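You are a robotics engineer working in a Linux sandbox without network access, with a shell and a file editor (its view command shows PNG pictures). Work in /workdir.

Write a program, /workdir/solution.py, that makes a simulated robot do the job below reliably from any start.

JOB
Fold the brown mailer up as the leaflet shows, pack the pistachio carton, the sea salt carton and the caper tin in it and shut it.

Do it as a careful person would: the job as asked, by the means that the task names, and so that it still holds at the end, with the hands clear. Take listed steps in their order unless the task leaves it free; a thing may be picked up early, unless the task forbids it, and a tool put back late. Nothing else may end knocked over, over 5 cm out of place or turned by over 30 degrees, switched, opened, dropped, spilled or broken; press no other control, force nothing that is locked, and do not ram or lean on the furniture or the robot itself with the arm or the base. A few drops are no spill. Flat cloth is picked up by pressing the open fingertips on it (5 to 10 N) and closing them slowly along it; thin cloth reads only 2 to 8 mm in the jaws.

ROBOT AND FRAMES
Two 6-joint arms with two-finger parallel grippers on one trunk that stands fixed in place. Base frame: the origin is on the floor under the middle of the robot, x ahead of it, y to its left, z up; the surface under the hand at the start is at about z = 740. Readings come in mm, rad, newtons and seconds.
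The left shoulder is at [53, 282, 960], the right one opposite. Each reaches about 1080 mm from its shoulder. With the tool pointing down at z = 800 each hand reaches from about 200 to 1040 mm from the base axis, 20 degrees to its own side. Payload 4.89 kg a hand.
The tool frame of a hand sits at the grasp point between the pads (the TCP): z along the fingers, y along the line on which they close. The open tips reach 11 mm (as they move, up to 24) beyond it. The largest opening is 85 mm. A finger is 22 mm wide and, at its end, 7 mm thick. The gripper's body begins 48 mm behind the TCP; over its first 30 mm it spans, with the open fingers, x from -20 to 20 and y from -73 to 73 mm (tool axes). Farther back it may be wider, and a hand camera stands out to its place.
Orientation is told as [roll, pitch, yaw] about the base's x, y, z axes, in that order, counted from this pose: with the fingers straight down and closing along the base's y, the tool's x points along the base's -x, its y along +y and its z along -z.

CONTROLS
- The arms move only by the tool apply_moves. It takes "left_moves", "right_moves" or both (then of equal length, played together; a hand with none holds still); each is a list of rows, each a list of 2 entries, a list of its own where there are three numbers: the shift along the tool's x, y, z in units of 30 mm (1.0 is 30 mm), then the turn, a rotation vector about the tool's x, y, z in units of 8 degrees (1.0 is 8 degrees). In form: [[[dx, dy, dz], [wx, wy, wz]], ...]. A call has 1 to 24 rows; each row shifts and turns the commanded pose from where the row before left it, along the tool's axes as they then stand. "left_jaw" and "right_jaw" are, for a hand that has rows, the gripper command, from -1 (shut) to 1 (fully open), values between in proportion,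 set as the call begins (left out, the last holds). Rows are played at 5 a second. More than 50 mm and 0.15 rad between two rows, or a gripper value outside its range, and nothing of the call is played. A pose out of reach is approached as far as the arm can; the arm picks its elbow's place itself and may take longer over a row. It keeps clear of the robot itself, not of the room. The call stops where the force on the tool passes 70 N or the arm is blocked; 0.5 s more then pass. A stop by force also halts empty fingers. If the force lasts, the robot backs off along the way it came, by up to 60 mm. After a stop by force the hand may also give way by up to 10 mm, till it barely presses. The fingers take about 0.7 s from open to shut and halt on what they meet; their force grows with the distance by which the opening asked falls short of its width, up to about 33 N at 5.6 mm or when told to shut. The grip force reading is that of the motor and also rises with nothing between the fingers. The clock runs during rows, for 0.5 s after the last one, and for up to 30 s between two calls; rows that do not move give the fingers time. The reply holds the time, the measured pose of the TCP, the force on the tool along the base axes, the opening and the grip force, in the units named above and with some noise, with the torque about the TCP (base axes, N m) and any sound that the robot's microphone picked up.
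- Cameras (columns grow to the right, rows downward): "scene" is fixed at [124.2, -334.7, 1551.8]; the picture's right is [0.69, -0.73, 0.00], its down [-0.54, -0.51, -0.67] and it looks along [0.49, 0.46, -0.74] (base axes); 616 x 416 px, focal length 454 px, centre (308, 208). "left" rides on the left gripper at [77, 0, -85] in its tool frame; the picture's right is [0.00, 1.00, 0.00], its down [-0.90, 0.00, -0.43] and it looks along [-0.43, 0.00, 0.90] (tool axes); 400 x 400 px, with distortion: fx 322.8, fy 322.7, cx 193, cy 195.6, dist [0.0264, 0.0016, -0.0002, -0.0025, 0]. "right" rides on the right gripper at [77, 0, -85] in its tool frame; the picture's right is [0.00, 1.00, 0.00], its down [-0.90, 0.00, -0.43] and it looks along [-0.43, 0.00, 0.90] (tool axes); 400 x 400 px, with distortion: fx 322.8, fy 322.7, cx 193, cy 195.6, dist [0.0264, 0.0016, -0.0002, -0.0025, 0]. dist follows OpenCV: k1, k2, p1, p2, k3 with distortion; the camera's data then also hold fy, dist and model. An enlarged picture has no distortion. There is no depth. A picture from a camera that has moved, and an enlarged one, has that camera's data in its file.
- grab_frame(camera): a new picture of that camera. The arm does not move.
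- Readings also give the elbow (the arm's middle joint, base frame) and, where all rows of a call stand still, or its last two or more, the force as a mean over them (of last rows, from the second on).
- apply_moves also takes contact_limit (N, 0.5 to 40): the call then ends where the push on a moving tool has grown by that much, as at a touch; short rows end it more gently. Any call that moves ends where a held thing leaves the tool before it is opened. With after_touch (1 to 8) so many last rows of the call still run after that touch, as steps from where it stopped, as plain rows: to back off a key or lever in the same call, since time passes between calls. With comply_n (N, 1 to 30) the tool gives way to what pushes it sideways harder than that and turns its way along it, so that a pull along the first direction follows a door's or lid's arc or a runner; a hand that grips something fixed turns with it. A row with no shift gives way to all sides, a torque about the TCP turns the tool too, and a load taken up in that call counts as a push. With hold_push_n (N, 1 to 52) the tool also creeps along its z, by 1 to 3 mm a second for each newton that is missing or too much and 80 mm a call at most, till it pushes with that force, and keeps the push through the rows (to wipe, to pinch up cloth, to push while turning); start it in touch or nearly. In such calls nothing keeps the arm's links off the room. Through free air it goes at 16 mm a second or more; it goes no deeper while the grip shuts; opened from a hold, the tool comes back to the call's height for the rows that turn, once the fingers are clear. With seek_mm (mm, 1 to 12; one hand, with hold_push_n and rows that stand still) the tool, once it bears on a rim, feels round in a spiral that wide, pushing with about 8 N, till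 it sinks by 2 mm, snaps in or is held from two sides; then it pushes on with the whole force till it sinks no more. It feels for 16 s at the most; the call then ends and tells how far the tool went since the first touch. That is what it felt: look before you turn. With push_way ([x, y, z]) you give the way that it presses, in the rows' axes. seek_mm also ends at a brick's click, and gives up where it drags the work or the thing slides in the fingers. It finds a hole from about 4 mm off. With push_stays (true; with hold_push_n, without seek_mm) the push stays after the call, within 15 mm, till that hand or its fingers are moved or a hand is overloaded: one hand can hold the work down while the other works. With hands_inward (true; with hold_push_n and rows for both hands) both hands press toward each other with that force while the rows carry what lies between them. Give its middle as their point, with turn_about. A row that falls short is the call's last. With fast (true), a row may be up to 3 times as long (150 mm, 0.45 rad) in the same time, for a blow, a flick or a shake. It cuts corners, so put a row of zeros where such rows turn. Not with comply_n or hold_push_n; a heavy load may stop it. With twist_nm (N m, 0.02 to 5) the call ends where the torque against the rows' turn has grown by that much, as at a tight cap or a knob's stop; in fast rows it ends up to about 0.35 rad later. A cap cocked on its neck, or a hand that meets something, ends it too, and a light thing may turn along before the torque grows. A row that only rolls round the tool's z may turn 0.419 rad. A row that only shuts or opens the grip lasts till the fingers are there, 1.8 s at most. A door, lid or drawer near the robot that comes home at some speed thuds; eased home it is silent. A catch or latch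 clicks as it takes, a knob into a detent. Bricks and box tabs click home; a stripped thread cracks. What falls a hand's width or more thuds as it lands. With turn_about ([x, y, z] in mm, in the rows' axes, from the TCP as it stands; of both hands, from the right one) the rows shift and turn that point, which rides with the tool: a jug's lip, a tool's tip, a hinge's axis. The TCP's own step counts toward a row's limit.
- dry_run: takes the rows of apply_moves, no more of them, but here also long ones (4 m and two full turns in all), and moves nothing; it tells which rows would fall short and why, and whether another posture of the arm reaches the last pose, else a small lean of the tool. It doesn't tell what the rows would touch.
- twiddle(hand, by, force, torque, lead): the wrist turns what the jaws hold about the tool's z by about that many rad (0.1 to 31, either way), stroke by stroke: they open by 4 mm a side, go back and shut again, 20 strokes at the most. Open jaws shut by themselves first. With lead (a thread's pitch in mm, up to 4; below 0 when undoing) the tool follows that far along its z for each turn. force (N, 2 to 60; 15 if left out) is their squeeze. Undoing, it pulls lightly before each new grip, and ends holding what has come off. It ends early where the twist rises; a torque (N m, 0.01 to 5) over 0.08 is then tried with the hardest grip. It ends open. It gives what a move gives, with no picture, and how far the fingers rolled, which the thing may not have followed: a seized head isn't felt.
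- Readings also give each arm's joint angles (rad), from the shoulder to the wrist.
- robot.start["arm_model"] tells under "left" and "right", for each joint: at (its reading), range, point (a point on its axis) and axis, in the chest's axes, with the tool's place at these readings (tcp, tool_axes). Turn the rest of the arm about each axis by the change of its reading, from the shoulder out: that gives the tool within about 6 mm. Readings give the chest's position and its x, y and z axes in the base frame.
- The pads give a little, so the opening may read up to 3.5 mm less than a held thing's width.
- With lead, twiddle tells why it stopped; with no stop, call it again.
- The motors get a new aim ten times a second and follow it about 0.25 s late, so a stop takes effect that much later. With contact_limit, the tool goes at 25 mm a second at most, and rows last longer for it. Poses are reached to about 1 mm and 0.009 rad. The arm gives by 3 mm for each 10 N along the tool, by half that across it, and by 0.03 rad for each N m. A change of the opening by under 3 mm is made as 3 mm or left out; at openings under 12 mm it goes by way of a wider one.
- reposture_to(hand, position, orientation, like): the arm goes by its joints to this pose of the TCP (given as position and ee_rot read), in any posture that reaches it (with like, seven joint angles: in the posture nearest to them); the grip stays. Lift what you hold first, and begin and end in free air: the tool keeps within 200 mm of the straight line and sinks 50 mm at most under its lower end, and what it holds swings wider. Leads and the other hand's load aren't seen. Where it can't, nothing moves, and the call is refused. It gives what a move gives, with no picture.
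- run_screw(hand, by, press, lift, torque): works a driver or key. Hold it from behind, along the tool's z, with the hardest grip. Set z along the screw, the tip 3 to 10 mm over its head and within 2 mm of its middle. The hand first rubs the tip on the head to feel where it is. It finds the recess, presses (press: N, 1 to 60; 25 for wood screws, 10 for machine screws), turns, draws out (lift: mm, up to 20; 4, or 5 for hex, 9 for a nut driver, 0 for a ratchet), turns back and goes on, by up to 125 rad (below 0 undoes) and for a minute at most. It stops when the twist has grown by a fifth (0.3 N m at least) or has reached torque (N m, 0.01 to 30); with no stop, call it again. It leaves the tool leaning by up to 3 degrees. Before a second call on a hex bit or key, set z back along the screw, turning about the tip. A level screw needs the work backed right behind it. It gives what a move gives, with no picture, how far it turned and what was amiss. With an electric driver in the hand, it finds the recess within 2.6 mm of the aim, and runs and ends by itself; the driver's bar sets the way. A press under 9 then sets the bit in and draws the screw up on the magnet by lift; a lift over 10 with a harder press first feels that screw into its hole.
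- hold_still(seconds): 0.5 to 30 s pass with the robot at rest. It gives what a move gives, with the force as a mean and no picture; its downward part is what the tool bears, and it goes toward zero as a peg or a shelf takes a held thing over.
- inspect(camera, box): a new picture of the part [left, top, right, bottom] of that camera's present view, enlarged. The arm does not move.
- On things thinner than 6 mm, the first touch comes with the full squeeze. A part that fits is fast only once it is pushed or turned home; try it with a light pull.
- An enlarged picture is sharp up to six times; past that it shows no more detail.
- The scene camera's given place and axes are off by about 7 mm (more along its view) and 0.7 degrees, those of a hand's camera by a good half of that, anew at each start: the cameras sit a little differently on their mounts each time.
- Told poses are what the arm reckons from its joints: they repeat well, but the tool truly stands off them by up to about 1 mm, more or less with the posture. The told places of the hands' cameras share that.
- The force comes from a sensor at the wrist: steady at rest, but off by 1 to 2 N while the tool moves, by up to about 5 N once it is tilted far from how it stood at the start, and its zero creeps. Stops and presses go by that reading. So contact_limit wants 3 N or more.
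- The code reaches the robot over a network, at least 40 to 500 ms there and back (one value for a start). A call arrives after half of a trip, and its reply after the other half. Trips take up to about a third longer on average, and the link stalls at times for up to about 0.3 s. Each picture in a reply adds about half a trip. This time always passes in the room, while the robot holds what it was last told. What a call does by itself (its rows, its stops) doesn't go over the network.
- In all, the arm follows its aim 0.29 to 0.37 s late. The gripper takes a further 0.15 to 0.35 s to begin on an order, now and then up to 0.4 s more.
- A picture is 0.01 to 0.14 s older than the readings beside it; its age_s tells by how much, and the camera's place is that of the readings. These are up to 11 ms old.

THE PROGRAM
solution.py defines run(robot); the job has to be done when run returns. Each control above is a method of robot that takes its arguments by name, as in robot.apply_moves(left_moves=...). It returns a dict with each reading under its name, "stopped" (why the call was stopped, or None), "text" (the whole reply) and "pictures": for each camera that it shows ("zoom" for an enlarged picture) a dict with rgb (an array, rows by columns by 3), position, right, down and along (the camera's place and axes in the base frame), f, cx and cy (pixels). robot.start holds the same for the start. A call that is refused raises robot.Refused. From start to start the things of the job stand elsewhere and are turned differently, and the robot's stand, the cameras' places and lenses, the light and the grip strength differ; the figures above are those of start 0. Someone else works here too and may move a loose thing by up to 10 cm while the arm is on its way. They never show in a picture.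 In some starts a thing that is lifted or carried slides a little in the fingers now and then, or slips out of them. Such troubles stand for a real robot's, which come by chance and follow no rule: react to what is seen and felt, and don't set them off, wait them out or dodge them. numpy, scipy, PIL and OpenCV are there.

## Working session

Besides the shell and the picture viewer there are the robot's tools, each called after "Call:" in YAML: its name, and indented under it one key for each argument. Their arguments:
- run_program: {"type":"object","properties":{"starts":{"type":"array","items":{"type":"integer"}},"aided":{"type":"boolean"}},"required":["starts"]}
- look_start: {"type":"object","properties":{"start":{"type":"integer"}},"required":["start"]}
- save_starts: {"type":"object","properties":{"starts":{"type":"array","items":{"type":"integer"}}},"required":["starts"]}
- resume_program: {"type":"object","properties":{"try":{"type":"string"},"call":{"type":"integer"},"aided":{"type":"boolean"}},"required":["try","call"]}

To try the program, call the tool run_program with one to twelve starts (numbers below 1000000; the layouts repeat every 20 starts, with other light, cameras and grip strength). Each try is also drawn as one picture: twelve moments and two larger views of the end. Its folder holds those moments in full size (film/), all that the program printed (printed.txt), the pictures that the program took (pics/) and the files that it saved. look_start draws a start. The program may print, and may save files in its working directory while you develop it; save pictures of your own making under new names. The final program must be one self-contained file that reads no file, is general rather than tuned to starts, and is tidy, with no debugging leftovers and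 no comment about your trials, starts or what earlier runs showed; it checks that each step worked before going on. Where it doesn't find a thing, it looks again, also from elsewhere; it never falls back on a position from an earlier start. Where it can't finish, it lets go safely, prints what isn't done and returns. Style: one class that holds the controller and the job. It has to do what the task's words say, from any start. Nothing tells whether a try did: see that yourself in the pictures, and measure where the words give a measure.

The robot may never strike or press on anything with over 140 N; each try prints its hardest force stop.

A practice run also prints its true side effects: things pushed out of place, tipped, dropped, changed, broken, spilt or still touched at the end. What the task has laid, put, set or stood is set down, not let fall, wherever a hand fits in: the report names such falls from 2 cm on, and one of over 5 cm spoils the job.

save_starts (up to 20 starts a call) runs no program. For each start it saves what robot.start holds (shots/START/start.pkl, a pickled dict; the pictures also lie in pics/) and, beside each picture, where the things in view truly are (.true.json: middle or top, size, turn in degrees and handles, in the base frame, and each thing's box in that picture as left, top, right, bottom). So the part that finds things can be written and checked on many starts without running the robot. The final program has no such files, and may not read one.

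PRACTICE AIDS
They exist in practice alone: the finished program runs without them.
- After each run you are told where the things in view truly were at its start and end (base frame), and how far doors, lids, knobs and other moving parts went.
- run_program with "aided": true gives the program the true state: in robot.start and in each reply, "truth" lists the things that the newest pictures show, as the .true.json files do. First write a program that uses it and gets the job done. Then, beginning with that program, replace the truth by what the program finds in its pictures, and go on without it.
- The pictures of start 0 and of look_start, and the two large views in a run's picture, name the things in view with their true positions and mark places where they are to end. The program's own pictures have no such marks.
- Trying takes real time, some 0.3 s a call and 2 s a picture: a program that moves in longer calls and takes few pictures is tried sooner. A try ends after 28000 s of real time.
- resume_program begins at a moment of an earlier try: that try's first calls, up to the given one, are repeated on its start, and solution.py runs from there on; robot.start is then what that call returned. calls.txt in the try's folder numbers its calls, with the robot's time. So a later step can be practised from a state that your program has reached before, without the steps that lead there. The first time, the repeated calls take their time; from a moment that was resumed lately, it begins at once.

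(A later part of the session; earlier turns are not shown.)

```bash
cd /workdir && cat solution.py | sed -n 1,420p
```

```text
"""Folds a flat mailer, packs three goods into it and shuts it.

Lengths are in mm and angles in degrees. The mailer's frame lies on the table under the middle of its
floor: X runs to the right along the front wall, Y toward the lid, Z up. Things are found by fitting
their outlines to the pictures; for the mailer the fit also tells how far each crease is folded.
"""
from contextlib import suppress
from itertools import product

import cv2
import numpy as np
from scipy.optimize import least_squares
from scipy.spatial.transform import Rotation

HANDS = ("left", "right")
SIDE = {"left": -1, "right": 1}
OTHER = {"left": "right", "right": "left"}
ARM_BASE = 60 + 420j  # Of the left arm, as x + iy; the right one is its mirror image.
TABLE = 740.0
TABLE_AREA = ((210, -440), (980, 790))
CARD = 2.6
BOARD = 8.0
EAR_SET = -30.0  # The ears of a wall that is pressed far over meet the side panels and stay bent back.

# Goods: size (the jaws close over the first figure), where each is set down in the mailer, and by how
# much the gripper may lean to the front there, clear of both the lid and the front wall.
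GOODS = {
    "pistachio carton": ((50, 95, 22), (-27, 2), (8, 20, 28)),
    "sea salt carton": ((75, 45, 20), (21, 31), (17, 28)),
    "caper tin": ((52, 52, 20), (21, -24), (5, 14)),
}

# Panels of the blank: parent, place of the crease, and the outline as far as it lies right of the middle.
MIDDLE_PANELS = {
    "floor": (None, 0, [(103.3, -64), (103.3, 64)]),
    "front wall": ("floor", -64, [(101.3, -132.3), (101.3, -64)]),
    "back wall": ("floor", 64, [(101.3, 64), (101.3, 132.3)]),
    "lid": ("back wall", 132, [(93.5, 132), (93.5, 257)]),
    "tuck flap": ("lid", 256.5, [(87.7, 256.5), (87.7, 298), (82, 311.5), (74.5, 317), (66, 318.8)]),
}
SIDE_PANELS = {
    "front ear": ("front wall", 99.9, [(100, -130), (136, -127.8), (160.2, -114), (160.2, -67.3), (100, -67.3)]),
    "back ear": ("back wall", 99.9, [(100, 67.3), (160.2, 67.3), (160.2, 114), (136, 127.8), (100, 130)]),
    "lid wing": ("lid", 91.8, [(92, 135.5), (107, 139), (122, 148.5), (141.5, 172), (151, 188.5),
                               (151, 229), (92, 250.5)]),
    "outer wall": ("floor", 103.3, [(103.3, -65.2), (172.3, -65.2), (172.3, 65.2), (103.3, 65.2)]),
    "wall top": ("outer wall", 171.2, [(171.2, -61.3), (178, -61.3), (178, 61.3), (171.2, 61.3)]),
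    "inner wall": ("wall top", 178, [(178, -61.3), (245, -58), (245, 58), (178, 61.3)]),
}
LONG_WALLS = ("front wall", "back wall")
PLACE = ("x", "y", "yaw")

# Where the arms have room to work on the long walls, on the sides, and on the goods and the lid.
WALL_STATION, SIDE_STATION, LID_STATION = (436, 320, -35), (546, 318, -92), (520, 200, -90)
SPARE_STATION = (500, 285, -90)  # Out of the way of a good that lies next to the last of these.


def sin(angle):
    return np.sin(np.radians(angle))


def cos(angle):
    return np.cos(np.radians(angle))


def shift(x=0.0, y=0.0, z=0.0):
    pose = np.eye(4)
    pose[:3, 3] = x, y, z
    return pose


def turn(x=0.0, y=0.0, z=0.0):
    pose = np.eye(4)
    pose[:3, :3] = cv2.Rodrigues(np.radians([x, y, z]).astype(float))[0]
    return pose


def step_between(a, b):
    """Shift and rotation vector that lead from pose a to pose b, in a's axes."""
    d = np.linalg.solve(a, b)
    return d[:3, 3], Rotation.from_matrix(d[:3, :3]).as_rotvec(degrees=True)


def between(a, b, shares):
    """Poses at shares of the way from a to b."""
    d, w = step_between(a, b)
    return [a @ shift(*d * share) @ turn(*w * share) for share in shares]


def carry(pose, points):
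    return np.asarray(points, float) @ pose[:3, :3].T + pose[:3, 3]


def heading(pose):
    return np.degrees(np.arctan2(pose[1, 0], pose[0, 0]))


def wrap(angle, period=360):
    return (angle + period / 2) % period - period / 2


class MailerPacker:
    def __init__(self, robot):
        self.robot = robot
        self.state = robot.start
        self.aim = {hand: self.measured(hand) for hand in HANDS}
        self.pinching = set()
        self.load = None  # The hand that holds a good.
        self.parts = self.draw_up()
        self.white = {}  # Each camera's colour cast.
        self.brink = TABLE_AREA[0][0]  # The table's near edge.
        self.mounts = {camera: np.zeros(6) for camera in (*HANDS, "scene")}
        self.mailer = dict.fromkeys([*self.parts["mailer"], *PLACE, "z"], 0.0)
        self.goods = {}
        self.rolled = set()
        self.clicks = 0
        self.retries = 0
        self.wary = True  # Off for one action after a break for which the mailer turned out not to have moved.

    # ---------------------------------------------------------------- moving

    @staticmethod
    def place(values):
        return shift(values["x"], values["y"], TABLE + values["z"]) @ turn(z=values["yaw"])

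    @property
    def frame(self):
        return self.place(self.mailer)

    def measured(self, hand):
        pose = shift(*self.state[hand + "_position"])
        pose[:3, :3] = Rotation.from_euler("xyz", self.state[hand + "_ee_rot"]).as_matrix()
        return pose @ turn(y=180)

    def force(self, hand):
        """Force on the tool in the mailer's axes."""
        return np.array(self.state[hand + "_wrist_force"]) @ self.frame[:3, :3]

    @staticmethod
    def tip_reach(gap):
        """How far the fingertips stand out beyond the TCP."""
        return np.sqrt(57.15 ** 2 - (gap / 2 - 5.5) ** 2) - 32.9

    def pose(self, point, lean=(0, 0), spin=0, gap=0, yaw=0, at=(0, 0, 0), frame=None):
        """Tool pose that puts the middle of the fingertips (or the spot `at` from there) on `point`.

        The upright gripper closes along X with its camera toward -Y. It is spun about its own axis, then
        its top is leant toward `lean`, then it is yawed about the vertical.
        """
        frame = self.frame if frame is None else frame
        return (frame @ shift(*point) @ turn(z=yaw) @ turn(-lean[1], lean[0]) @ shift(*-np.array(at, float))
                @ shift(z=self.tip_reach(gap)) @ turn(z=spin + 90) @ turn(y=180))

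    def touch(self, point, normal, lean=(0, 0), spin=0, frame=None):
        """Tool pose in which the shut fingertips bear on a face at `point`."""
        normal = np.array(normal, float)
        local = normal @ (turn(-lean[1], lean[0]) @ turn(z=spin))[:3, :3]
        across, along = abs(local[0]), abs(local[1])
        clear = max(6 * across + 11 * along, 12.5 * across + 8 * along - 9 * local[2])
        return self.pose(point + clear * normal, lean, spin, frame=frame)

    def move(self, paths, gaps=None, speed=40, swing=7.5, pause=0, limit=None):
        """Leads the hands through their poses in step; a hand without any keeps its place and its push.

        `speed` and `swing` are the most that a row shifts and turns. With `limit`, the move ends at a touch
        of so many newtons, and then returns True.
        """
        paths = {hand: np.reshape(paths.get(hand, self.aim[hand]), (-1, 4, 4)) for hand in HANDS}
        rows, last = [], dict(self.aim)
        for i in range(max(map(len, paths.values()))):
            goal = {hand: path[min(i, len(path) - 1)] for hand, path in paths.items()}
            lengths = np.linalg.norm([step_between(last[hand], goal[hand]) for hand in HANDS], axis=2)
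            shares = np.linspace(0, 1, int(np.max(lengths / (speed, swing))) + 2)[1:]
            legs = [between(last[hand], goal[hand], shares) for hand in HANDS]
            rows += [dict(zip(HANDS, poses)) for poses in zip(*legs)]
            last = goal
        rows += [last] * pause
        jaws = {hand + "_jaw": gap / 42.5 - 1 for hand, gap in (gaps or {}).items()}
        while rows:
            batch, rows = rows[:24], rows[24:]
            why = self.play(batch, **jaws, **({"contact_limit": limit} if limit else {}))
            if why is None:
                jaws = {}
            elif self.load and self.state[self.load + "_grasp_force"] < 2:
                self.load = None
                raise RuntimeError("the load slipped out of the fingers")
            elif "left the tool" in why:  # A flap has slid off the fingers, as it is meant to.
                done = int(why.split("row")[1].split()[0]) if "row" in why else len(batch)
                self.move(batch[done - 1])
                rows = batch[done:] + rows
            elif limit and self.state["stopped"]:
                return True
            else:
                raise RuntimeError(why)
        return False

    def steps(self, hand, poses):
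        """Rows for the controls that lead a hand through poses."""
        return [[(d / 30).tolist(), (w / 8).tolist()] for d, w in map(step_between, [self.aim[hand], *poses], poses)]

    def play(self, rows, **options):
        """Plays rows of poses; returns why they were cut short, if they were."""
        moves = {hand + "_moves": self.steps(hand, [row[hand] for row in rows]) for hand in HANDS}
        self.state = self.robot.apply_moves(**moves, **options)
        self.clicks += self.state["text"].count("click")
        why = self.state["stopped"] or ("a pose is out of reach" if "out of reach" in self.state["text"] else None)
        for hand, aim in rows[-1].items():
            free = aim[2, 3] > TABLE + 90 and np.linalg.norm(self.force(hand)) < 4
            trust = 1 if why else 0.6 * free  # Rows are relative, so the reckoned pose would drift off the true one.
            self.aim[hand], = between(aim, self.measured(hand), [trust])
        return why

    def reaches(self, paths):
        moves = {hand + "_moves": self.steps(hand, poses) for hand, poses in paths.items()}
        return "fall short" not in self.robot.dry_run(**moves)["text"]

    def feel(self, goals):
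        """Goes down to poses just under a surface; tells from the arms' give how far under it each is."""
        self.move({}, pause=1)
        unloaded = {hand: self.force(hand)[2] for hand in goals}
        self.move(goals, speed=3, pause=2)
        return {hand: np.clip(0.38 * (self.force(hand)[2] - unloaded[hand]), 0, 5) for hand in goals}

    def wait(self, seconds):
        self.state = self.robot.hold_still(seconds=seconds)

    @staticmethod
    def raised(pose, height):
        return shift(z=max(0, TABLE + height - pose[2, 3])) @ pose

    def travel(self, goals, gaps=None, height=0):
        """Goes across at the hand's present height, or at `height` if that is more, and down to the goals."""
        paths = {}
        for hand, goal in goals.items():
            level = max(height, self.aim[hand][2, 3] - TABLE)
            paths[hand] = [self.raised(self.aim[hand], level), self.raised(goal, level), goal]
        self.move(paths, gaps)

    def pinch(self, hand, gap=0):
        self.pinching.add(hand)
        self.move({}, {hand: gap}, pause=3)

    def pinch_card(self, hand):
        self.pinch(hand)
        if self.state[hand + "_finger_gap"] > 12:
            raise RuntimeError("the fingers met more than card")

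    def let_go(self, hand, gap):
        self.pinching.discard(hand)
        self.move({}, {hand: min(gap, 85)}, pause=2)

    def withdraw(self):
        """Sets down or lets go of what is held, backs the fingers out and lifts them above the lid."""
        if self.load:
            aim = self.aim[self.load]
            with suppress(RuntimeError):
                self.move({self.load: shift(z=TABLE + 15 - aim[2, 3]) @ aim}, speed=3, limit=4)
            self.load = None
        for hand in sorted(self.pinching):
            with suppress(RuntimeError):
                self.let_go(hand, self.state[hand + "_finger_gap"] + 22)
        low = [hand for hand in HANDS if self.aim[hand][2, 3] < TABLE + 290]
        if low:
            with suppress(RuntimeError):
                self.move({hand: self.aim[hand] @ shift(z=-45) for hand in low}, speed=20)
        with suppress(RuntimeError):
            self.move({hand: self.raised(self.aim[hand], 305) for hand in HANDS})

    # ---------------------------------------------------------------- seeing

    @staticmethod
    def trace(corners, thickness):
        """Spots along a convex outline, each with three more: along the rim, outward, and on the upper face."""
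        corners = np.c_[corners, np.zeros(len(corners))]
        spots = []
        for a, b in zip(corners, np.roll(corners, -1, 0)):
            length = np.linalg.norm(b - a)
            outward = np.cross((b - a) / length, (0, 0, 1))
            outward *= np.sign(outward @ (a - corners.mean(0)))
            offsets = np.array([(0, 0, 0), (b - a) / length, outward, (0, 0, thickness / 2)])
            shares = np.linspace(0.01, 0.99, int(length / 6) + 2)
            spots += [a + (b - a) * share + offsets for share in shares]
        return np.array(spots)

    def draw_up(self):
        """Parts of each thing, as name: (parent, point on the crease or height of a root, axis of the crease, rim)."""
        blank = {}
        for name, (parent, y, half) in MIDDLE_PANELS.items():
            rim = self.trace(half + [(-x, y) for x, y in half[::-1]], CARD)
            blank[name] = (parent, np.array((0, y)) if parent else CARD / 2, np.array((np.sign(y), 0)), rim)
        for (hand, side), (name, (parent, x, corners)) in product(SIDE.items(), SIDE_PANELS.items()):
            parent = parent if parent in MIDDLE_PANELS else f"{hand} {parent}"
            rim = self.trace(np.array(corners) * (side, 1), CARD)
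            blank[f"{hand} {name}"] = (parent, np.array((side * x, 0)), np.array((0, -side)), rim)
        parts = {"mailer": blank}
        for name, ((x, y, z), _, _) in GOODS.items():
            if x == y:  # Only the label on the tin's top keeps its colour; the metal mirrors what is around it.
                around = np.arange(0, 360, 15)
                level, rim = z, self.trace(np.c_[cos(around), sin(around)] * (x / 2 - 1.5), 0)
            else:
                level, rim = z / 2, self.trace(np.array([(x, -y), (x, y), (-x, y), (-x, -y)]) / 2, z)
            parts[name] = {name: (None, level, None, rim)}
        return parts

    def rims(self, thing, values):
        """The rims of a thing's parts in the base frame."""
        poses = {}
        for name, (parent, crease, axis, rim) in self.parts[thing].items():
            if parent is None:
                poses[name] = self.place(values) @ shift(z=crease)
            else:
                poses[name] = poses[parent] @ shift(*crease) @ turn(*axis * values[name]) @ shift(*-crease)
        return [carry(poses[name], part[3]) for name, part in self.parts[thing].items()]

    @staticmethod
    def project(view, points, mount=None):
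        """Columns, rows and depths of points; `mount` tells how the camera sits off its given place."""
        mount = view["mount"] if mount is None else mount
        local = carry(np.linalg.inv(view["pose"] @ shift(*mount[:3]) @ turn(*mount[3:])), points)
        return view["centre"] + view["focal"] * local[..., :2] / np.maximum(local[..., 2:], 10), local[..., 2]

    def cover(self, view, solids, scale=1):
        """Mask of what convex solids cover in a picture."""
        mask = np.zeros(view["seen"][::scale, ::scale].shape, np.uint8)
        pixels, depth = self.project(view, np.concatenate(solids))
        pixels, cuts = np.rint(pixels * 16 / scale).astype(np.int32), np.cumsum([len(solid) for solid in solids])
        for spots, ahead in zip(np.split(pixels, cuts), np.split(depth > 10, cuts)):
            if ahead.any():
                cv2.fillConvexPoly(mask, cv2.convexHull(spots[ahead]), 1, shift=4)
        return mask

    def silhouette(self, view, rims, scale=1):
        return self.cover(view, [np.r_[rim[:, 3], 2 * rim[:, 0] - rim[:, 3]] for rim in rims], scale)

    def gripper_solids(self, hand, whole):
        gap = self.state[hand + "_finger_gap"]
        tip, inner = self.tip_reach(gap), gap / 2 - 4
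        boxes = [((-60, 48), (-48, 48), (-45, -330)), ((40, 102), (-20, 20), (-80, -130))] if whole else []
        for way in (-1, 1):
            boxes += [((-16, 16), (way * inner, way * (inner + 21)), (tip + 5, tip - 40)),
                      ((-22, 22), (way * inner, way * 78), (tip - 35, -90))]
        return [carry(self.measured(hand), list(product(*box))) for box in boxes]

    def view(self, camera, picture=None):
        """A picture with its camera, the pixels that count, and how much each looks like each thing (0 to 1)."""
        picture = picture or self.robot.grab_frame(camera=camera)["pictures"][camera]
        focal, centre = (picture["f"], picture.get("fy", picture["f"])), (picture["cx"], picture["cy"])
        lens = np.array([(focal[0], 0, centre[0]), (0, focal[1], centre[1]), (0, 0, 1)])
        rgb = cv2.undistort(np.asarray(picture["rgb"], np.float32), lens, np.array(picture.get("dist", np.zeros(5))))
        light = np.log(cv2.GaussianBlur(rgb, (0, 0), 0.7) + 4)
        red, yellow = light[..., 0] - light[..., 1], light[..., 1] - light[..., 2]
        pale = (rgb[..., 1] > 110) & (abs(yellow - 0.04) < 0.12) & (abs(red) < 0.15)
        if camera not in self.white and pale.mean() > 0.1:
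            self.white[camera] = np.median(red[pale]), np.median(yellow[pale])
        white = self.white.get(camera, (0.03, 0.06))
        red, yellow = red - white[0], yellow - white[1]
        looks = {"pistachio carton": np.minimum(-red / 0.22, yellow / 0.25),
                 "sea salt carton": np.minimum(-yellow / 0.36, 1 - red / 0.2),
                 "caper tin": np.minimum((yellow - 1.5 * np.maximum(red, 0) - 0.1) / 0.22, 1 + red / 0.1)}
        looks = {name: np.clip(look, 0, 1) for name, look in looks.items()}
        brown = np.clip(np.minimum(yellow / 0.2, (red + yellow) / 0.4), -0.3, 4)
        looks["mailer"] = np.where(np.max(list(looks.values()), 0) > 0.8, 0.55, brown)
        looks["table"] = (np.hypot(red, yellow) < 0.12) & (rgb[..., 1] > 0.55 * np.percentile(rgb[..., 1], 90))
        looks["board"] = (red > 0.25) & (red > yellow + 0.15)
        looks["glare"] = (rgb[..., 0] > min(232, 1.1 * np.percentile(rgb[..., 0], 80))) & (brown < 0.7)
        pose = np.eye(4)
        pose[:3] = np.column_stack([picture[key] for key in ("right", "down", "along", "position")])
        view = {"camera": camera, "pose": pose, "mount": self.mounts[camera], "focal": np.array(focal),
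                "centre": np.array(centre), "looks": looks, "shade": np.exp(light / 2), "seen": rgb.max(2) > 18}
        rows, columns = np.indices(red.shape)
        rays = np.dstack([(np.dstack([columns, rows]) - centre) / focal, np.ones(red.shape)]) @ pose[:3, :3].T
        view["ground"] = pose[:2, 3] + rays[..., :2] * (pose[2, 3] - TABLE) / np.maximum(-rays[..., 2:], 1e-3)
        hands = [solid for hand in HANDS for solid in self.gripper_solids(hand, hand != camera)]
        on_table = np.all((view["ground"] > TABLE_AREA[0]) & (view["ground"] < TABLE_AREA[1]), 2)
        view["seen"] &= on_table & (view["ground"][..., 0] > self.brink) & (self.cover(view, hands) == 0)
        view["seen"] = np.pad(view["seen"][4:-4, 4:-4], 4)
        return view

    def overlap(self, thing, views, values, scale=4):
        """How much more of the thing's colour than of others its silhouette covers."""
        rims, total = self.rims(thing, values), 0
        for view in views:
            votes = (np.clip(view["looks"][thing][::scale, ::scale], 0.2, 0.9) - 0.55) * view["seen"][::scale, ::scale]
            total += np.sum(votes * self.silhouette(view, rims, scale))
        return total * scale ** 2

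    def fill(self, thing, views, values):
        """The share of a thing's silhouette, as far as it is in sight, that has its colour."""
        rims = self.rims(thing, values)
        looks = np.concatenate([view["looks"][thing][view["seen"] & (self.silhouette(view, rims) > 0)]
                                for view in views])
        return np.sum(looks > 0.5) / (len(looks) + 100)

    def climb(self, thing, views, values, steps):
        """Shifts and turns a thing by ever smaller steps while its overlap grows; returns overlap and values."""
        best = self.overlap(thing, views, values)
        for step in steps:
            before = -np.inf
            while best > before:
                before = best
                for key, way in product(PLACE, (-1, 1)):
                    trial = {**values, key: values[key] + way * step * (0.4 if key == "yaw" else 1)}
                    score = self.overlap(thing, views, trial)
                    if score > best:
                        best, values = score, trial
        return best, values

    def match_edges(self, thing, view, rims, reach):
        """Seeks the thing's edge across its silhouette.

        Returns the spots at which it was found, their normals, its places along these, and how many spots are in sight.
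        """
        pixels, depth = self.project(view, np.concatenate(rims))
        spot, along, outward, upward = (pixels[:, i] - (i > 0) * pixels[:, 0] for i in range(4))
        normal = along[:, ::-1] * (1, -1) / np.maximum(np.linalg.norm(along, axis=1, keepdims=True), 1e-9)
        normal *= np.sign(np.sum(normal * outward, 1, keepdims=True))
        spot = spot + upward * np.sign(np.sum(normal * upward, 1, keepdims=True))

        def across(picture, offsets):
            where = (spot[:, None] + normal[:, None] * np.reshape(offsets, (-1, 1))).astype(np.float32)
```

```bash
cd /workdir && cat solution.py | sed -n 420,800p
```

```text
            where = (spot[:, None] + normal[:, None] * np.reshape(offsets, (-1, 1))).astype(np.float32)
            return cv2.remap(np.asarray(picture, np.float32), where, None, cv2.INTER_LINEAR)

        free = across(self.silhouette(view, rims), (2.5, 4, 6)).max(1) < 0.3
        if thing == "mailer":  # Card that faces a lamp looks as pale as the table.
            free &= across(view["looks"]["glare"], -4)[:, 0] < 0.5
        shown = np.flatnonzero(free & (across(view["seen"], (-5, 0, 5)).min(1) > 0.99) & (depth[:, 0] > 40))
        spot, normal = spot[shown], normal[shown]
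        if not len(shown):
            return shown, normal, np.zeros(0), 0
        offsets = np.arange(-reach, reach + 0.1, 0.25)
        inside, outside = (sum(across(view["looks"][thing], offsets + way * d) for d in (1, 2, 3)) / 3
                           for way in (-1, 1))
        step = np.linalg.norm(across(view["shade"], offsets - 1) - across(view["shade"], offsets + 1), axis=2)
        strength = np.tanh(2 * (inside - outside)) * np.sqrt(step) * (1 - 0.3 * np.clip(outside, 0, 1.5))
        peak = np.argmax(strength - 0.015 * abs(offsets), 1)
        found = (strength[np.arange(len(peak)), peak] > 0.3) & (abs(offsets[peak]) < reach)
        return shown[found], normal[found], (np.sum(normal * spot, 1) + offsets[peak])[found], len(shown)

    def edge_counts(self, thing, views, values, reach):
        """At how many spots of the thing's silhouette an edge is found, and how many are in sight."""
        rims = self.rims(thing, values)
        matches = [self.match_edges(thing, view, rims, reach) for view in views]
        return np.sum([(len(match[0]), match[3]) for match in matches], 0)

    def refine(self, thing, views, values, slack, calibrate=False):
        """Fits the values named in `slack` (with how far each may be off) to the edges in the pictures.

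        Returns them and the share of the silhouette along which an edge was found.
        """
        cameras = sorted({view["camera"] for view in views}) if calibrate else []
        spread = np.r_[list(slack.values()), (3, 3, 3, 0.4, 0.4, 0.4) * len(cameras)]

        def unpack(offsets):
            offsets = offsets * spread
            mounts = dict(zip(cameras, offsets[len(slack):].reshape(-1, 6)))
            return {**values, **{key: values[key] + offset for key, offset in zip(slack, offsets)}}, mounts

        def misses(offsets, matches, scale):
            trial, mounts = unpack(offsets)
            spots, errors = np.concatenate(self.rims(thing, trial)), [2 * offsets]
            for view, (used, normal, edge, _) in zip(views, matches):
                pixels = self.project(view, spots[used][:, ::3], mounts.get(view["camera"]))[0]
                middle, face = np.sum(pixels * normal[:, None], 2).T
                miss = (middle + abs(face - middle) - edge) / scale
                errors.append(np.sign(miss) * scale * np.sqrt(np.log1p(miss ** 2)))  # Stray edges count less.
            return np.concatenate(errors)

        offsets, fitted = np.zeros(len(spread)), values
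        for reach in (12, 7, 4, 3):
            matches = [self.match_edges(thing, view, self.rims(thing, fitted), reach) for view in views]
            offsets = least_squares(misses, offsets, args=(matches, reach / 4), max_nfev=12).x
            fitted, mounts = unpack(offsets)
            for camera, mount in mounts.items():
                self.mounts[camera][:] = mount
        found, shown = self.edge_counts(thing, views, fitted, 3)
        return fitted, found / max(shown, 25)

    def search(self, thing, views, values, turned=180):
        """Tries the thing, `turned` by up to so much, wherever its colour shows; returns the best place."""
        spots = np.concatenate([view["ground"][view["seen"] & (view["looks"][thing] > 0.7)] for view in views])
        if len(spots) < 20:
            return values
        seeds = [{**values, "x": x, "y": y, "yaw": values["yaw"] + yaw} for yaw in range(-turned, turned + 1, 30)
                 for x, y in [np.median(spots, 0), *spots[len(spots) // 16::len(spots) // 8]]]
        seeds.sort(key=lambda seed: -self.overlap(thing, views, seed))
        seeds = [values, *{seed["yaw"]: seed for seed in seeds[::-1]}.values()]
        rough = sorted((self.climb(thing, views, seed, (30, 15)) for seed in seeds), key=lambda pair: -pair[0])
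        return max((self.climb(thing, views, seed, (8, 4)) for _, seed in rough[:4]), key=lambda pair: pair[0])[1]

    def lookout(self, x, y, spin=90, height=325):
        """Pictures from both hands, held high on either side of a spot."""
        frame = shift(np.clip(x, 450, 590), np.clip(y, -100, 370), TABLE) @ turn(z=-90)
        goals = {hand: self.pose((side * 140, 0, height), spin=side * spin, gap=85, frame=frame)
                 for hand, side in SIDE.items()}
        with suppress(RuntimeError):
            self.move(goals, dict.fromkeys(HANDS, 85), pause=1)
        return [self.view(hand) for hand in HANDS]

    def side_views(self):
        """Pictures along the box from both ends, in which a lid that is ajar stands out."""
        self.move({hand: self.pose((side * 212, -15, 165), (side * 35, 0), side * 90, 85)
                   for hand, side in SIDE.items()}, pause=1)
        return [self.view(hand) for hand in HANDS]

    @staticmethod
    def trim(views, axis):
        """Leaves out of the views what lies beyond the table's near (0) or right (1) edge; returns where that is."""
        table = np.concatenate([view["ground"][view["seen"] & view["looks"]["table"], axis] for view in views])
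        edge = np.percentile(table, 1) if len(table) > 5000 else TABLE_AREA[0][axis]
        for view in views:
            view["seen"] &= view["ground"][..., axis] > edge
        return edge

    def find_blank(self):
        """Finds the flat blank, and from several views of it how the hands' cameras truly sit."""
        views = [self.view(camera, picture) for camera, picture in self.robot.start["pictures"].items()]
        self.mailer = self.search("mailer", views, self.mailer)
        slack = {"x": 20, "y": 20, "yaw": 10}
        for spot in (carry(self.frame, (0, 40, 0))[:2], (500, 250), (500, -50)):
            views = self.lookout(*spot)
            self.brink = min(self.trim(views, 0), 400)
            self.mailer = self.search("mailer", views, self.mailer)
            x, y, _ = carry(self.frame, (0, 30, 0))
            views += self.lookout(x, y, 90, 170) + self.lookout(x - 40, y, 0, 260)
            self.mailer, share = self.refine("mailer", views, self.mailer, slack, calibrate=True)
            if share > 0.8:
                return
        raise RuntimeError("the flat mailer was not found")

    def survey(self, worked=()):
        """Measures from above where the mailer lies, and how far the `worked` creases are folded."""
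        slack = {name: 3 for name in self.parts["mailer"] if not name.endswith(("floor", "wall top", "inner wall"))}
        slack.update(dict.fromkeys(worked, 8), x=15, y=15, yaw=8)
        ranges = {name: range(78, 98) for name in LONG_WALLS if self.mailer[name] > 70 and len(self.rolled) < 2}
        ranges.update({name: np.arange(EAR_SET * name.endswith("ear"), 106, 3) for name in worked})
        worth = (1 if "lid" in worked else 1.5, -1)  # A shut lid's rims lie on the walls', so only missing edges tell.

        def folded(name, angle):
            """A side that has been rolled springs back about equally in all three of its creases."""
            hand = name.split()[0]
            rolled = name.endswith("outer wall") and hand in self.rolled
            return dict.fromkeys([name] + [f"{hand} wall top", f"{hand} inner wall"] * rolled, angle)

        def fit(values):
            values = self.refine("mailer", views, values, {key: slack[key] for key in (*PLACE, "back wall")})[0]
            for name, angles in ranges.items():
                trials = [{**values, **folded(name, angle)} for angle in (values[name], *angles)]
                values = max(trials, key=lambda trial: self.edge_counts("mailer", views, trial, 5) @ worth
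                             - 0.15 * abs(trial[name] - self.mailer[name]))
            return self.refine("mailer", views, values, slack)

        for ahead, aside in ((10, 0), (-50, -70), (60, 70)):
            views = self.lookout(self.mailer["x"] + ahead, self.mailer["y"] + aside)
            values, share = fit(self.mailer)
            if share < 0.85:
                elsewhere = fit(self.search("mailer", views, self.mailer, 90))
                values, share = max((values, share), elsewhere, key=lambda pair: pair[1])
            if share > 0.7:
                if "lid" in worked:
                    self.mailer = {**self.mailer, **{key: values[key] for key in PLACE}}
                    views += self.side_views()
                    self.withdraw()
                    del slack["lid"]
                    values, _ = fit(self.mailer)
                for key in (*PLACE, *ranges):
                    self.mailer = {**self.mailer, **folded(key, values[key])}
                return views
        raise RuntimeError("the mailer was lost from sight")

    def glance(self):
        """Makes sure, from where the hands are, that the mailer has not been moved."""
        found, shown = self.edge_counts("mailer", [self.view(hand) for hand in HANDS], self.mailer, 10)
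        if self.wary and found < 0.6 * shown - 1:
            raise RuntimeError("the mailer is no longer where it was")

    @staticmethod
    def distance(a, b):
        """How far apart two places are, a degree counting as 2 mm."""
        return np.linalg.norm((a["x"] - b["x"], a["y"] - b["y"], 2 * wrap(a["yaw"] - b["yaw"])))

    def approach(self, goals, gaps, height=95):
        """Comes down to poses at the mailer, with a last look from `height`."""
        self.travel({hand: self.raised(goal, height) for hand, goal in goals.items()}, gaps)
        self.glance()
        self.move(goals, speed=25)

    # ---------------------------------------------------------------- shifting the mailer

    def ways_to(self, station):
        """Ways of the flat blank toward a station; it is turned in the free strip between robot and leaflet."""
        swing = wrap(station["yaw"] - self.mailer["yaw"])
        for lane in (355, 325, 295):
            way = []
            for yaw in self.mailer["yaw"] + np.linspace(0, swing, int(abs(swing) / 6) + 1):
                x, y = np.concatenate(self.rims("mailer", {**self.mailer, "x": 0, "y": 0, "yaw": yaw}))[:, 0, :2].T
                ahead = max(675 - x.max(), 190 - x.min(), 378, self.brink + 90)
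                way.append(shift(ahead, lane - y.mean(), TABLE) @ turn(z=yaw))
            if abs(swing) < 15:
                way = [self.place(station)]
            yield between(self.frame, way[0], np.linspace(0, 1, 8)) + way[1:]

    def sliding(self, spots, way, z):
        """Poses of the shut fingers at two spots of the blank along its way, with the cameras turned apart."""
        middle = heading(way[len(way) // 2])
        return {hand: [self.pose((*spot, z), spin=bearing - middle, frame=frame) for frame in way]
                for hand, spot, bearing in zip(HANDS, spots, (-160, -10))}

    def plan_slide(self, station):
        """Spots for the fingers, and as much of a way to the station as the arms can follow them on."""
        spots = [(side * x, y) for side in (-1, 1) for x, y in ((210, 0), (125, 95), (125, -95), (105, 200), (30, 280))]
        spots.append((0, -95))
        pairs = np.array([pair for pair in product(spots, repeat=2) if np.hypot(*np.subtract(*pair)) > 240])
        plans = []
        for rank, way in enumerate(self.ways_to(station)):
            left, right = np.array([(pairs @ frame[:2, :2].T + frame[:2, 3]) @ (1, 1j) for frame in way]).T
            bearing = np.angle(left - right, deg=True)
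            rooms = np.min([2 * (70 - abs(wrap(bearing - 95))),
                            np.minimum(left.real, right.real) - max(250, self.brink),
                            abs(left - ARM_BASE) - 330, abs(right - ARM_BASE) - 320,
                            290 - abs(abs(right - ARM_BASE.conjugate()) - 610)], 0)
            for pair, room in zip(pairs, np.minimum.accumulate(rooms, 1)):
                scores = (np.minimum(room, 30 + room / 20) + 3 * np.arange(len(way)))[7:23] - 4 * rank
                plans.append((scores.max(), pair, way[:8 + scores.argmax()]))
        for _, pair, way in sorted(plans, key=lambda plan: -plan[0])[:12]:
            above, down = self.sliding(pair, way, 150), self.sliding(pair, way, 0)
            if self.reaches({hand: above[hand][:1] + down[hand] for hand in HANDS}):
                return pair, way
        raise RuntimeError("the blank is out of reach")

    def slide_blank(self, station):
        """Slides the flat blank under two fingers."""
        spots, way = self.plan_slide(station)

        def start(z):
            return {hand: poses[0] for hand, poses in self.sliding(spots, way, z).items()}

        self.move(start(150), dict.fromkeys(HANDS, 0))
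        self.approach(start(CARD + 5), {})
        self.move(start(CARD - 6), speed=4)
        if self.move(self.sliding(spots, way, CARD - 6), limit=30):
            raise RuntimeError("the blank sticks")
        self.mailer.update(zip(PLACE, (*way[-1][:2, 3], heading(way[-1]))))

    def slide_box(self, station):
        """Takes the mailer by its front wall and slides it to a station."""
        def grip(frame):
            return self.pose((35, -64, 38), spin=90, frame=frame)

        self.approach({"right": grip(self.frame), "left": self.aside("left")}, {"right": 45}, 125)
        self.pinch_card("right")
        way = between(self.frame, self.place(station), np.linspace(0.1, 1, 10))
        self.move({"right": [grip(frame) for frame in way]})
        self.mailer.update(station)
        self.let_go("right", 45)

    def aside(self, hand):
        """A pose from which an idle hand watches the mailer."""
        frame = shift(max(self.mailer["x"], 480), self.mailer["y"], TABLE) @ turn(z=-90)
        return self.pose((SIDE[hand] * 240, -10, 300), (SIDE[hand] * 15, 0), SIDE[hand] * 90, 85, frame=frame)

    # ---------------------------------------------------------------- folding the box

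    def hover(self, x, y, lean=(0, 0), spin=0):
        """Pose of shut fingers just over a spot of the lying card."""
        return self.touch((x, y, CARD + 4), (0, 0, 1), lean, spin)

    def pin(self, hand, newtons):
        """Presses the card down with fingers that hover 4 mm over it."""
        self.move({hand: shift(z=-4 - 0.4 * newtons) @ self.aim[hand]}, speed=5)

    def pry_start(self, frame, reach, gap, spin):
        """Pose beside the edge of a flap that reaches so far toward -Y of `frame`."""
        return self.pose((0, -reach - 20, 8), (0, 0), spin, gap, frame=frame)

    def pry(self, hand, frame, hinge, length, angle, gap, spin, push, lean=38):
        """Gets both fingers under a flap that opens toward -Y of `frame` and stands at `angle`.

        If it lies flat, one finger lifts its edge by friction, and the other, still on the table, takes it over.
        """
        half, edge, lift = gap / 2 + 3, -hinge - length * cos(angle), 10
        push += (0, 1.2, -0.8, 2.4)[self.retries % 4]

        def finger(which, y, z, roll, yaw):
            return self.pose((which * half, y, z), (roll, 0), spin, gap, yaw, (which * half, 11, 0), frame)

        def under(height, depth, tilt, roll, yaw, more):
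            point = (-half, -hinge - np.sqrt(length ** 2 - height ** 2) + more, height)
            return self.pose(point, (roll, -tilt), spin, gap, yaw, (-half, 11, depth), frame)

        if length * sin(angle) < 16:
            roll, inset = -np.degrees((lift - 1) / (2 * half)), edge + push + lift ** 2 / (2 * length)
            self.move({hand: finger(1, edge - 7, 3, 1.5, 4)})
            top = self.feel({hand: finger(1, edge - 7, -2, 1.5, 4)})[hand] - 2
            self.move({hand: finger(1, edge + push, top - 1.2, 1.5, 4)}, speed=4, pause=1)
            self.move({hand: [finger(1, inset, top + lift, roll, 4), finger(1, inset, top + lift, roll, 0),
                              finger(-1, inset, top + 1, roll, -4)]}, speed=3, swing=2)
            self.move({hand: [under(14, 9, 12, roll * 0.6, -4, push), under(23, 10, 28, 0, -3, push * 0.7)]},
                      speed=6, swing=4)
        else:
            self.move({hand: [under(20, 20, lean, 0, 0, -35), under(20, 20, lean, 0, 0, -10)]}, speed=10)
        self.move({hand: under(32, 15, lean, 0, 0, 0)}, speed=6, swing=4)

    def wall_push(self, frame, hinge, angle, radius, lean, gap, spin):
        """Pose in which both fingertips bear on the outside of a wall that opens toward -Y of `frame`."""
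        point = (0, -hinge - radius * cos(angle) - CARD / 2 * sin(angle),
                 radius * sin(angle) + CARD / 2 * (1 - cos(angle)))
        return self.pose(point, (0, -lean), spin, gap, at=(0, 11, 0), frame=frame)

    def overfold(self, hand, frame, spin, start, leans):
        """Presses a wall far over and holds it there, so that it springs back to upright."""
        def push(angle):
            radius, lean = np.interp(angle, (130, 155), (53, 51)), np.interp(angle, (95, 150), leans)
            return self.wall_push(frame, 64, angle, radius, lean, 85, spin)

        self.move({hand: [push(a) for a in np.r_[start:141:10, 145:161:3]]})
        self.wait(25)
        self.move({hand: [push(a) for a in range(145, 64, -10)]})

    def fold_front_wall(self):
        """Lifts the front wall and presses it over while the other hand holds the floor down."""
        frame = self.frame
        self.approach({"right": self.pry_start(frame, 132.3, 85, 0), "left": self.hover(20, 35, (0, 25))},
                      {"right": 85, "left": 0})
        self.pin("left", 45)
        self.pry("right", frame, 64, 68.3, self.mailer["front wall"], 85, 0, 4.0)
        self.overfold("right", frame, 0, 40, (38, 25))
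        self.mailer.update({f"{hand} front ear": EAR_SET for hand in HANDS})

    def fold_back_wall(self):
        """Lifts wall and lid together by the far edge, then goes down behind them to fold the wall's crease."""
        frame = self.frame @ turn(z=180)
        self.approach({"left": self.pry_start(frame, 318.5, 85, 180), "right": self.hover(160, 0, (35, -15))},
                      {"left": 85, "right": 0})
        self.pin("right", 35)
        self.pry("left", frame, 64, 254.5, self.mailer["back wall"], 85, 180, 2.0, 35)
        way = [self.pose((0, -64 - 254 * cos(a), 254 * sin(a)), (0, -35), 180, 85, at=(0, 11, 18), frame=frame)
               for a in range(10, 56, 3)]
        way += [self.wall_push(frame, 64, a, 232, np.interp(a, (70, 100), (35, 55)), 85, 180)
                for a in range(60, 105, 4)]
        self.move({"left": way})
        self.move({"left": [self.wall_push(frame, 64, 95, radius, 55, 85, 180) for radius in (232, 53)]}, speed=20)
        self.overfold("left", frame, 180, 100, (55, 18))
        self.mailer.update({f"{hand} back ear": EAR_SET for hand in HANDS})
        self.move({"left": [self.wall_push(frame, 64, 70, 80, 55, 85, 180),
                            self.wall_push(frame, 64, 74, 290, 35, 85, 180)]})

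    def fold_ears(self, hand):
        """Sweeps both ears of a side far in, so that they spring back to square."""
        side, other = SIDE[hand], OTHER[hand]

        def push(end, angle):
            z = np.interp(angle, (10, 80, 160), (13, 20, 15))
            point = np.array([side * (99.9 + 47 * cos(angle)), end * (64.6 - 47 * sin(angle)), z])
            normal = np.array([side * sin(angle), end * cos(angle), 0])
            marks = (-50, 0, 45, 90, 160)
            outward = (48, 48, 46, 35, 15) if end > 0 else (24, 20, 28, 36, 16)
            behind = (-3, 7, -3, -15, -22) if end > 0 else (2, 13, 9, 2, -12)
            lean = (side * np.interp(angle, marks, outward), end * np.interp(angle, marks, behind))
            return self.touch(point + normal * CARD / 2, normal, lean)

        self.approach({other: self.pose((-side * 195, 0, CARD + 4), spin=-side * 90, gap=85),
                       hand: self.pose((side * 220, -20, 110), (side * 35, 0))}, {other: 85, hand: 0})
        self.pin(other, 40)
        clear = self.pose((side * 170, 0, 60), (side * 35, 0))
        for end in (1, -1):
            beside = [self.pose((side * 190, end * y, 35), (side * (46 if end > 0 else 24), -end * 4))
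                      for y in (30, 130)]
            self.move({hand: beside + [push(end, a) for a in range(-60, 166, 15)]})
            self.move({hand: [push(end, a) for a in range(150, 59, -15)] + [clear]})

    def raise_side(self, hand):
        """Stands a side panel up against the ears; it springs halfway back."""
        side, other = SIDE[hand], OTHER[hand]
        frame = self.frame @ turn(z=side * 90)
        self.approach({hand: self.pry_start(frame, 248, 62, 0), other: self.hover(0, -12, (-side * 15, 0), -side * 90)},
                      {hand: 62, other: 0}, 115)
        self.pin(other, 40)
        self.pry(hand, frame, 103.3, 144.7, self.mailer[hand + " outer wall"], 62, 0, 2.5)
        way = [self.pose((0, -103.3 - 144.7 * cos(a), 144.7 * sin(a)), (0, -38), 0, 62, at=(0, 11, 20), frame=frame)
               for a in range(20, 51, 6)]
        way += [self.wall_push(frame, 103.3, a, np.interp(a, (56, 86), (120, 58)), 38, 62, 0) for a in range(56, 93, 6)]
        self.move({hand: way})
        self.move({hand: way[:-9:-1] + [self.pose((0, -260, 60), (0, -38), 0, 62, frame=frame)]})

    def roll_side(self, hand):
        """One finger rolls the inner wall over the ears while the other backs the outer wall; then the tabs go home."""
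        side, other = SIDE[hand], OTHER[hand]

        def finger(which, x, z, lean, gap=50):
            return self.pose((side * x, -10, z), (side * lean, 0), gap=gap, at=(side * which * gap / 2, 0, 0))

        def squeeze(z, lean):
            return finger(1, 104.6 - 37 * min(sin(lean), 0), z, lean, self.state[hand + "_finger_gap"])

        if hand in self.rolled:
            way = [finger(1, 215, 35, 50)] + [finger(1, 106 + 60 * cos(a), 60 * sin(a), lean) for a, lean in
                                              ((25, 50), (40, 50), (55, 48), (68, 42), (80, 32), (90, 20))]
        else:
            way = [finger(-1, 255, 65, 50)]
            way += [finger(-1, 103.3 + 120 * cos(a) + 5 * sin(a), 120 * sin(a), 50) for a in range(36, 91, 9)]
```

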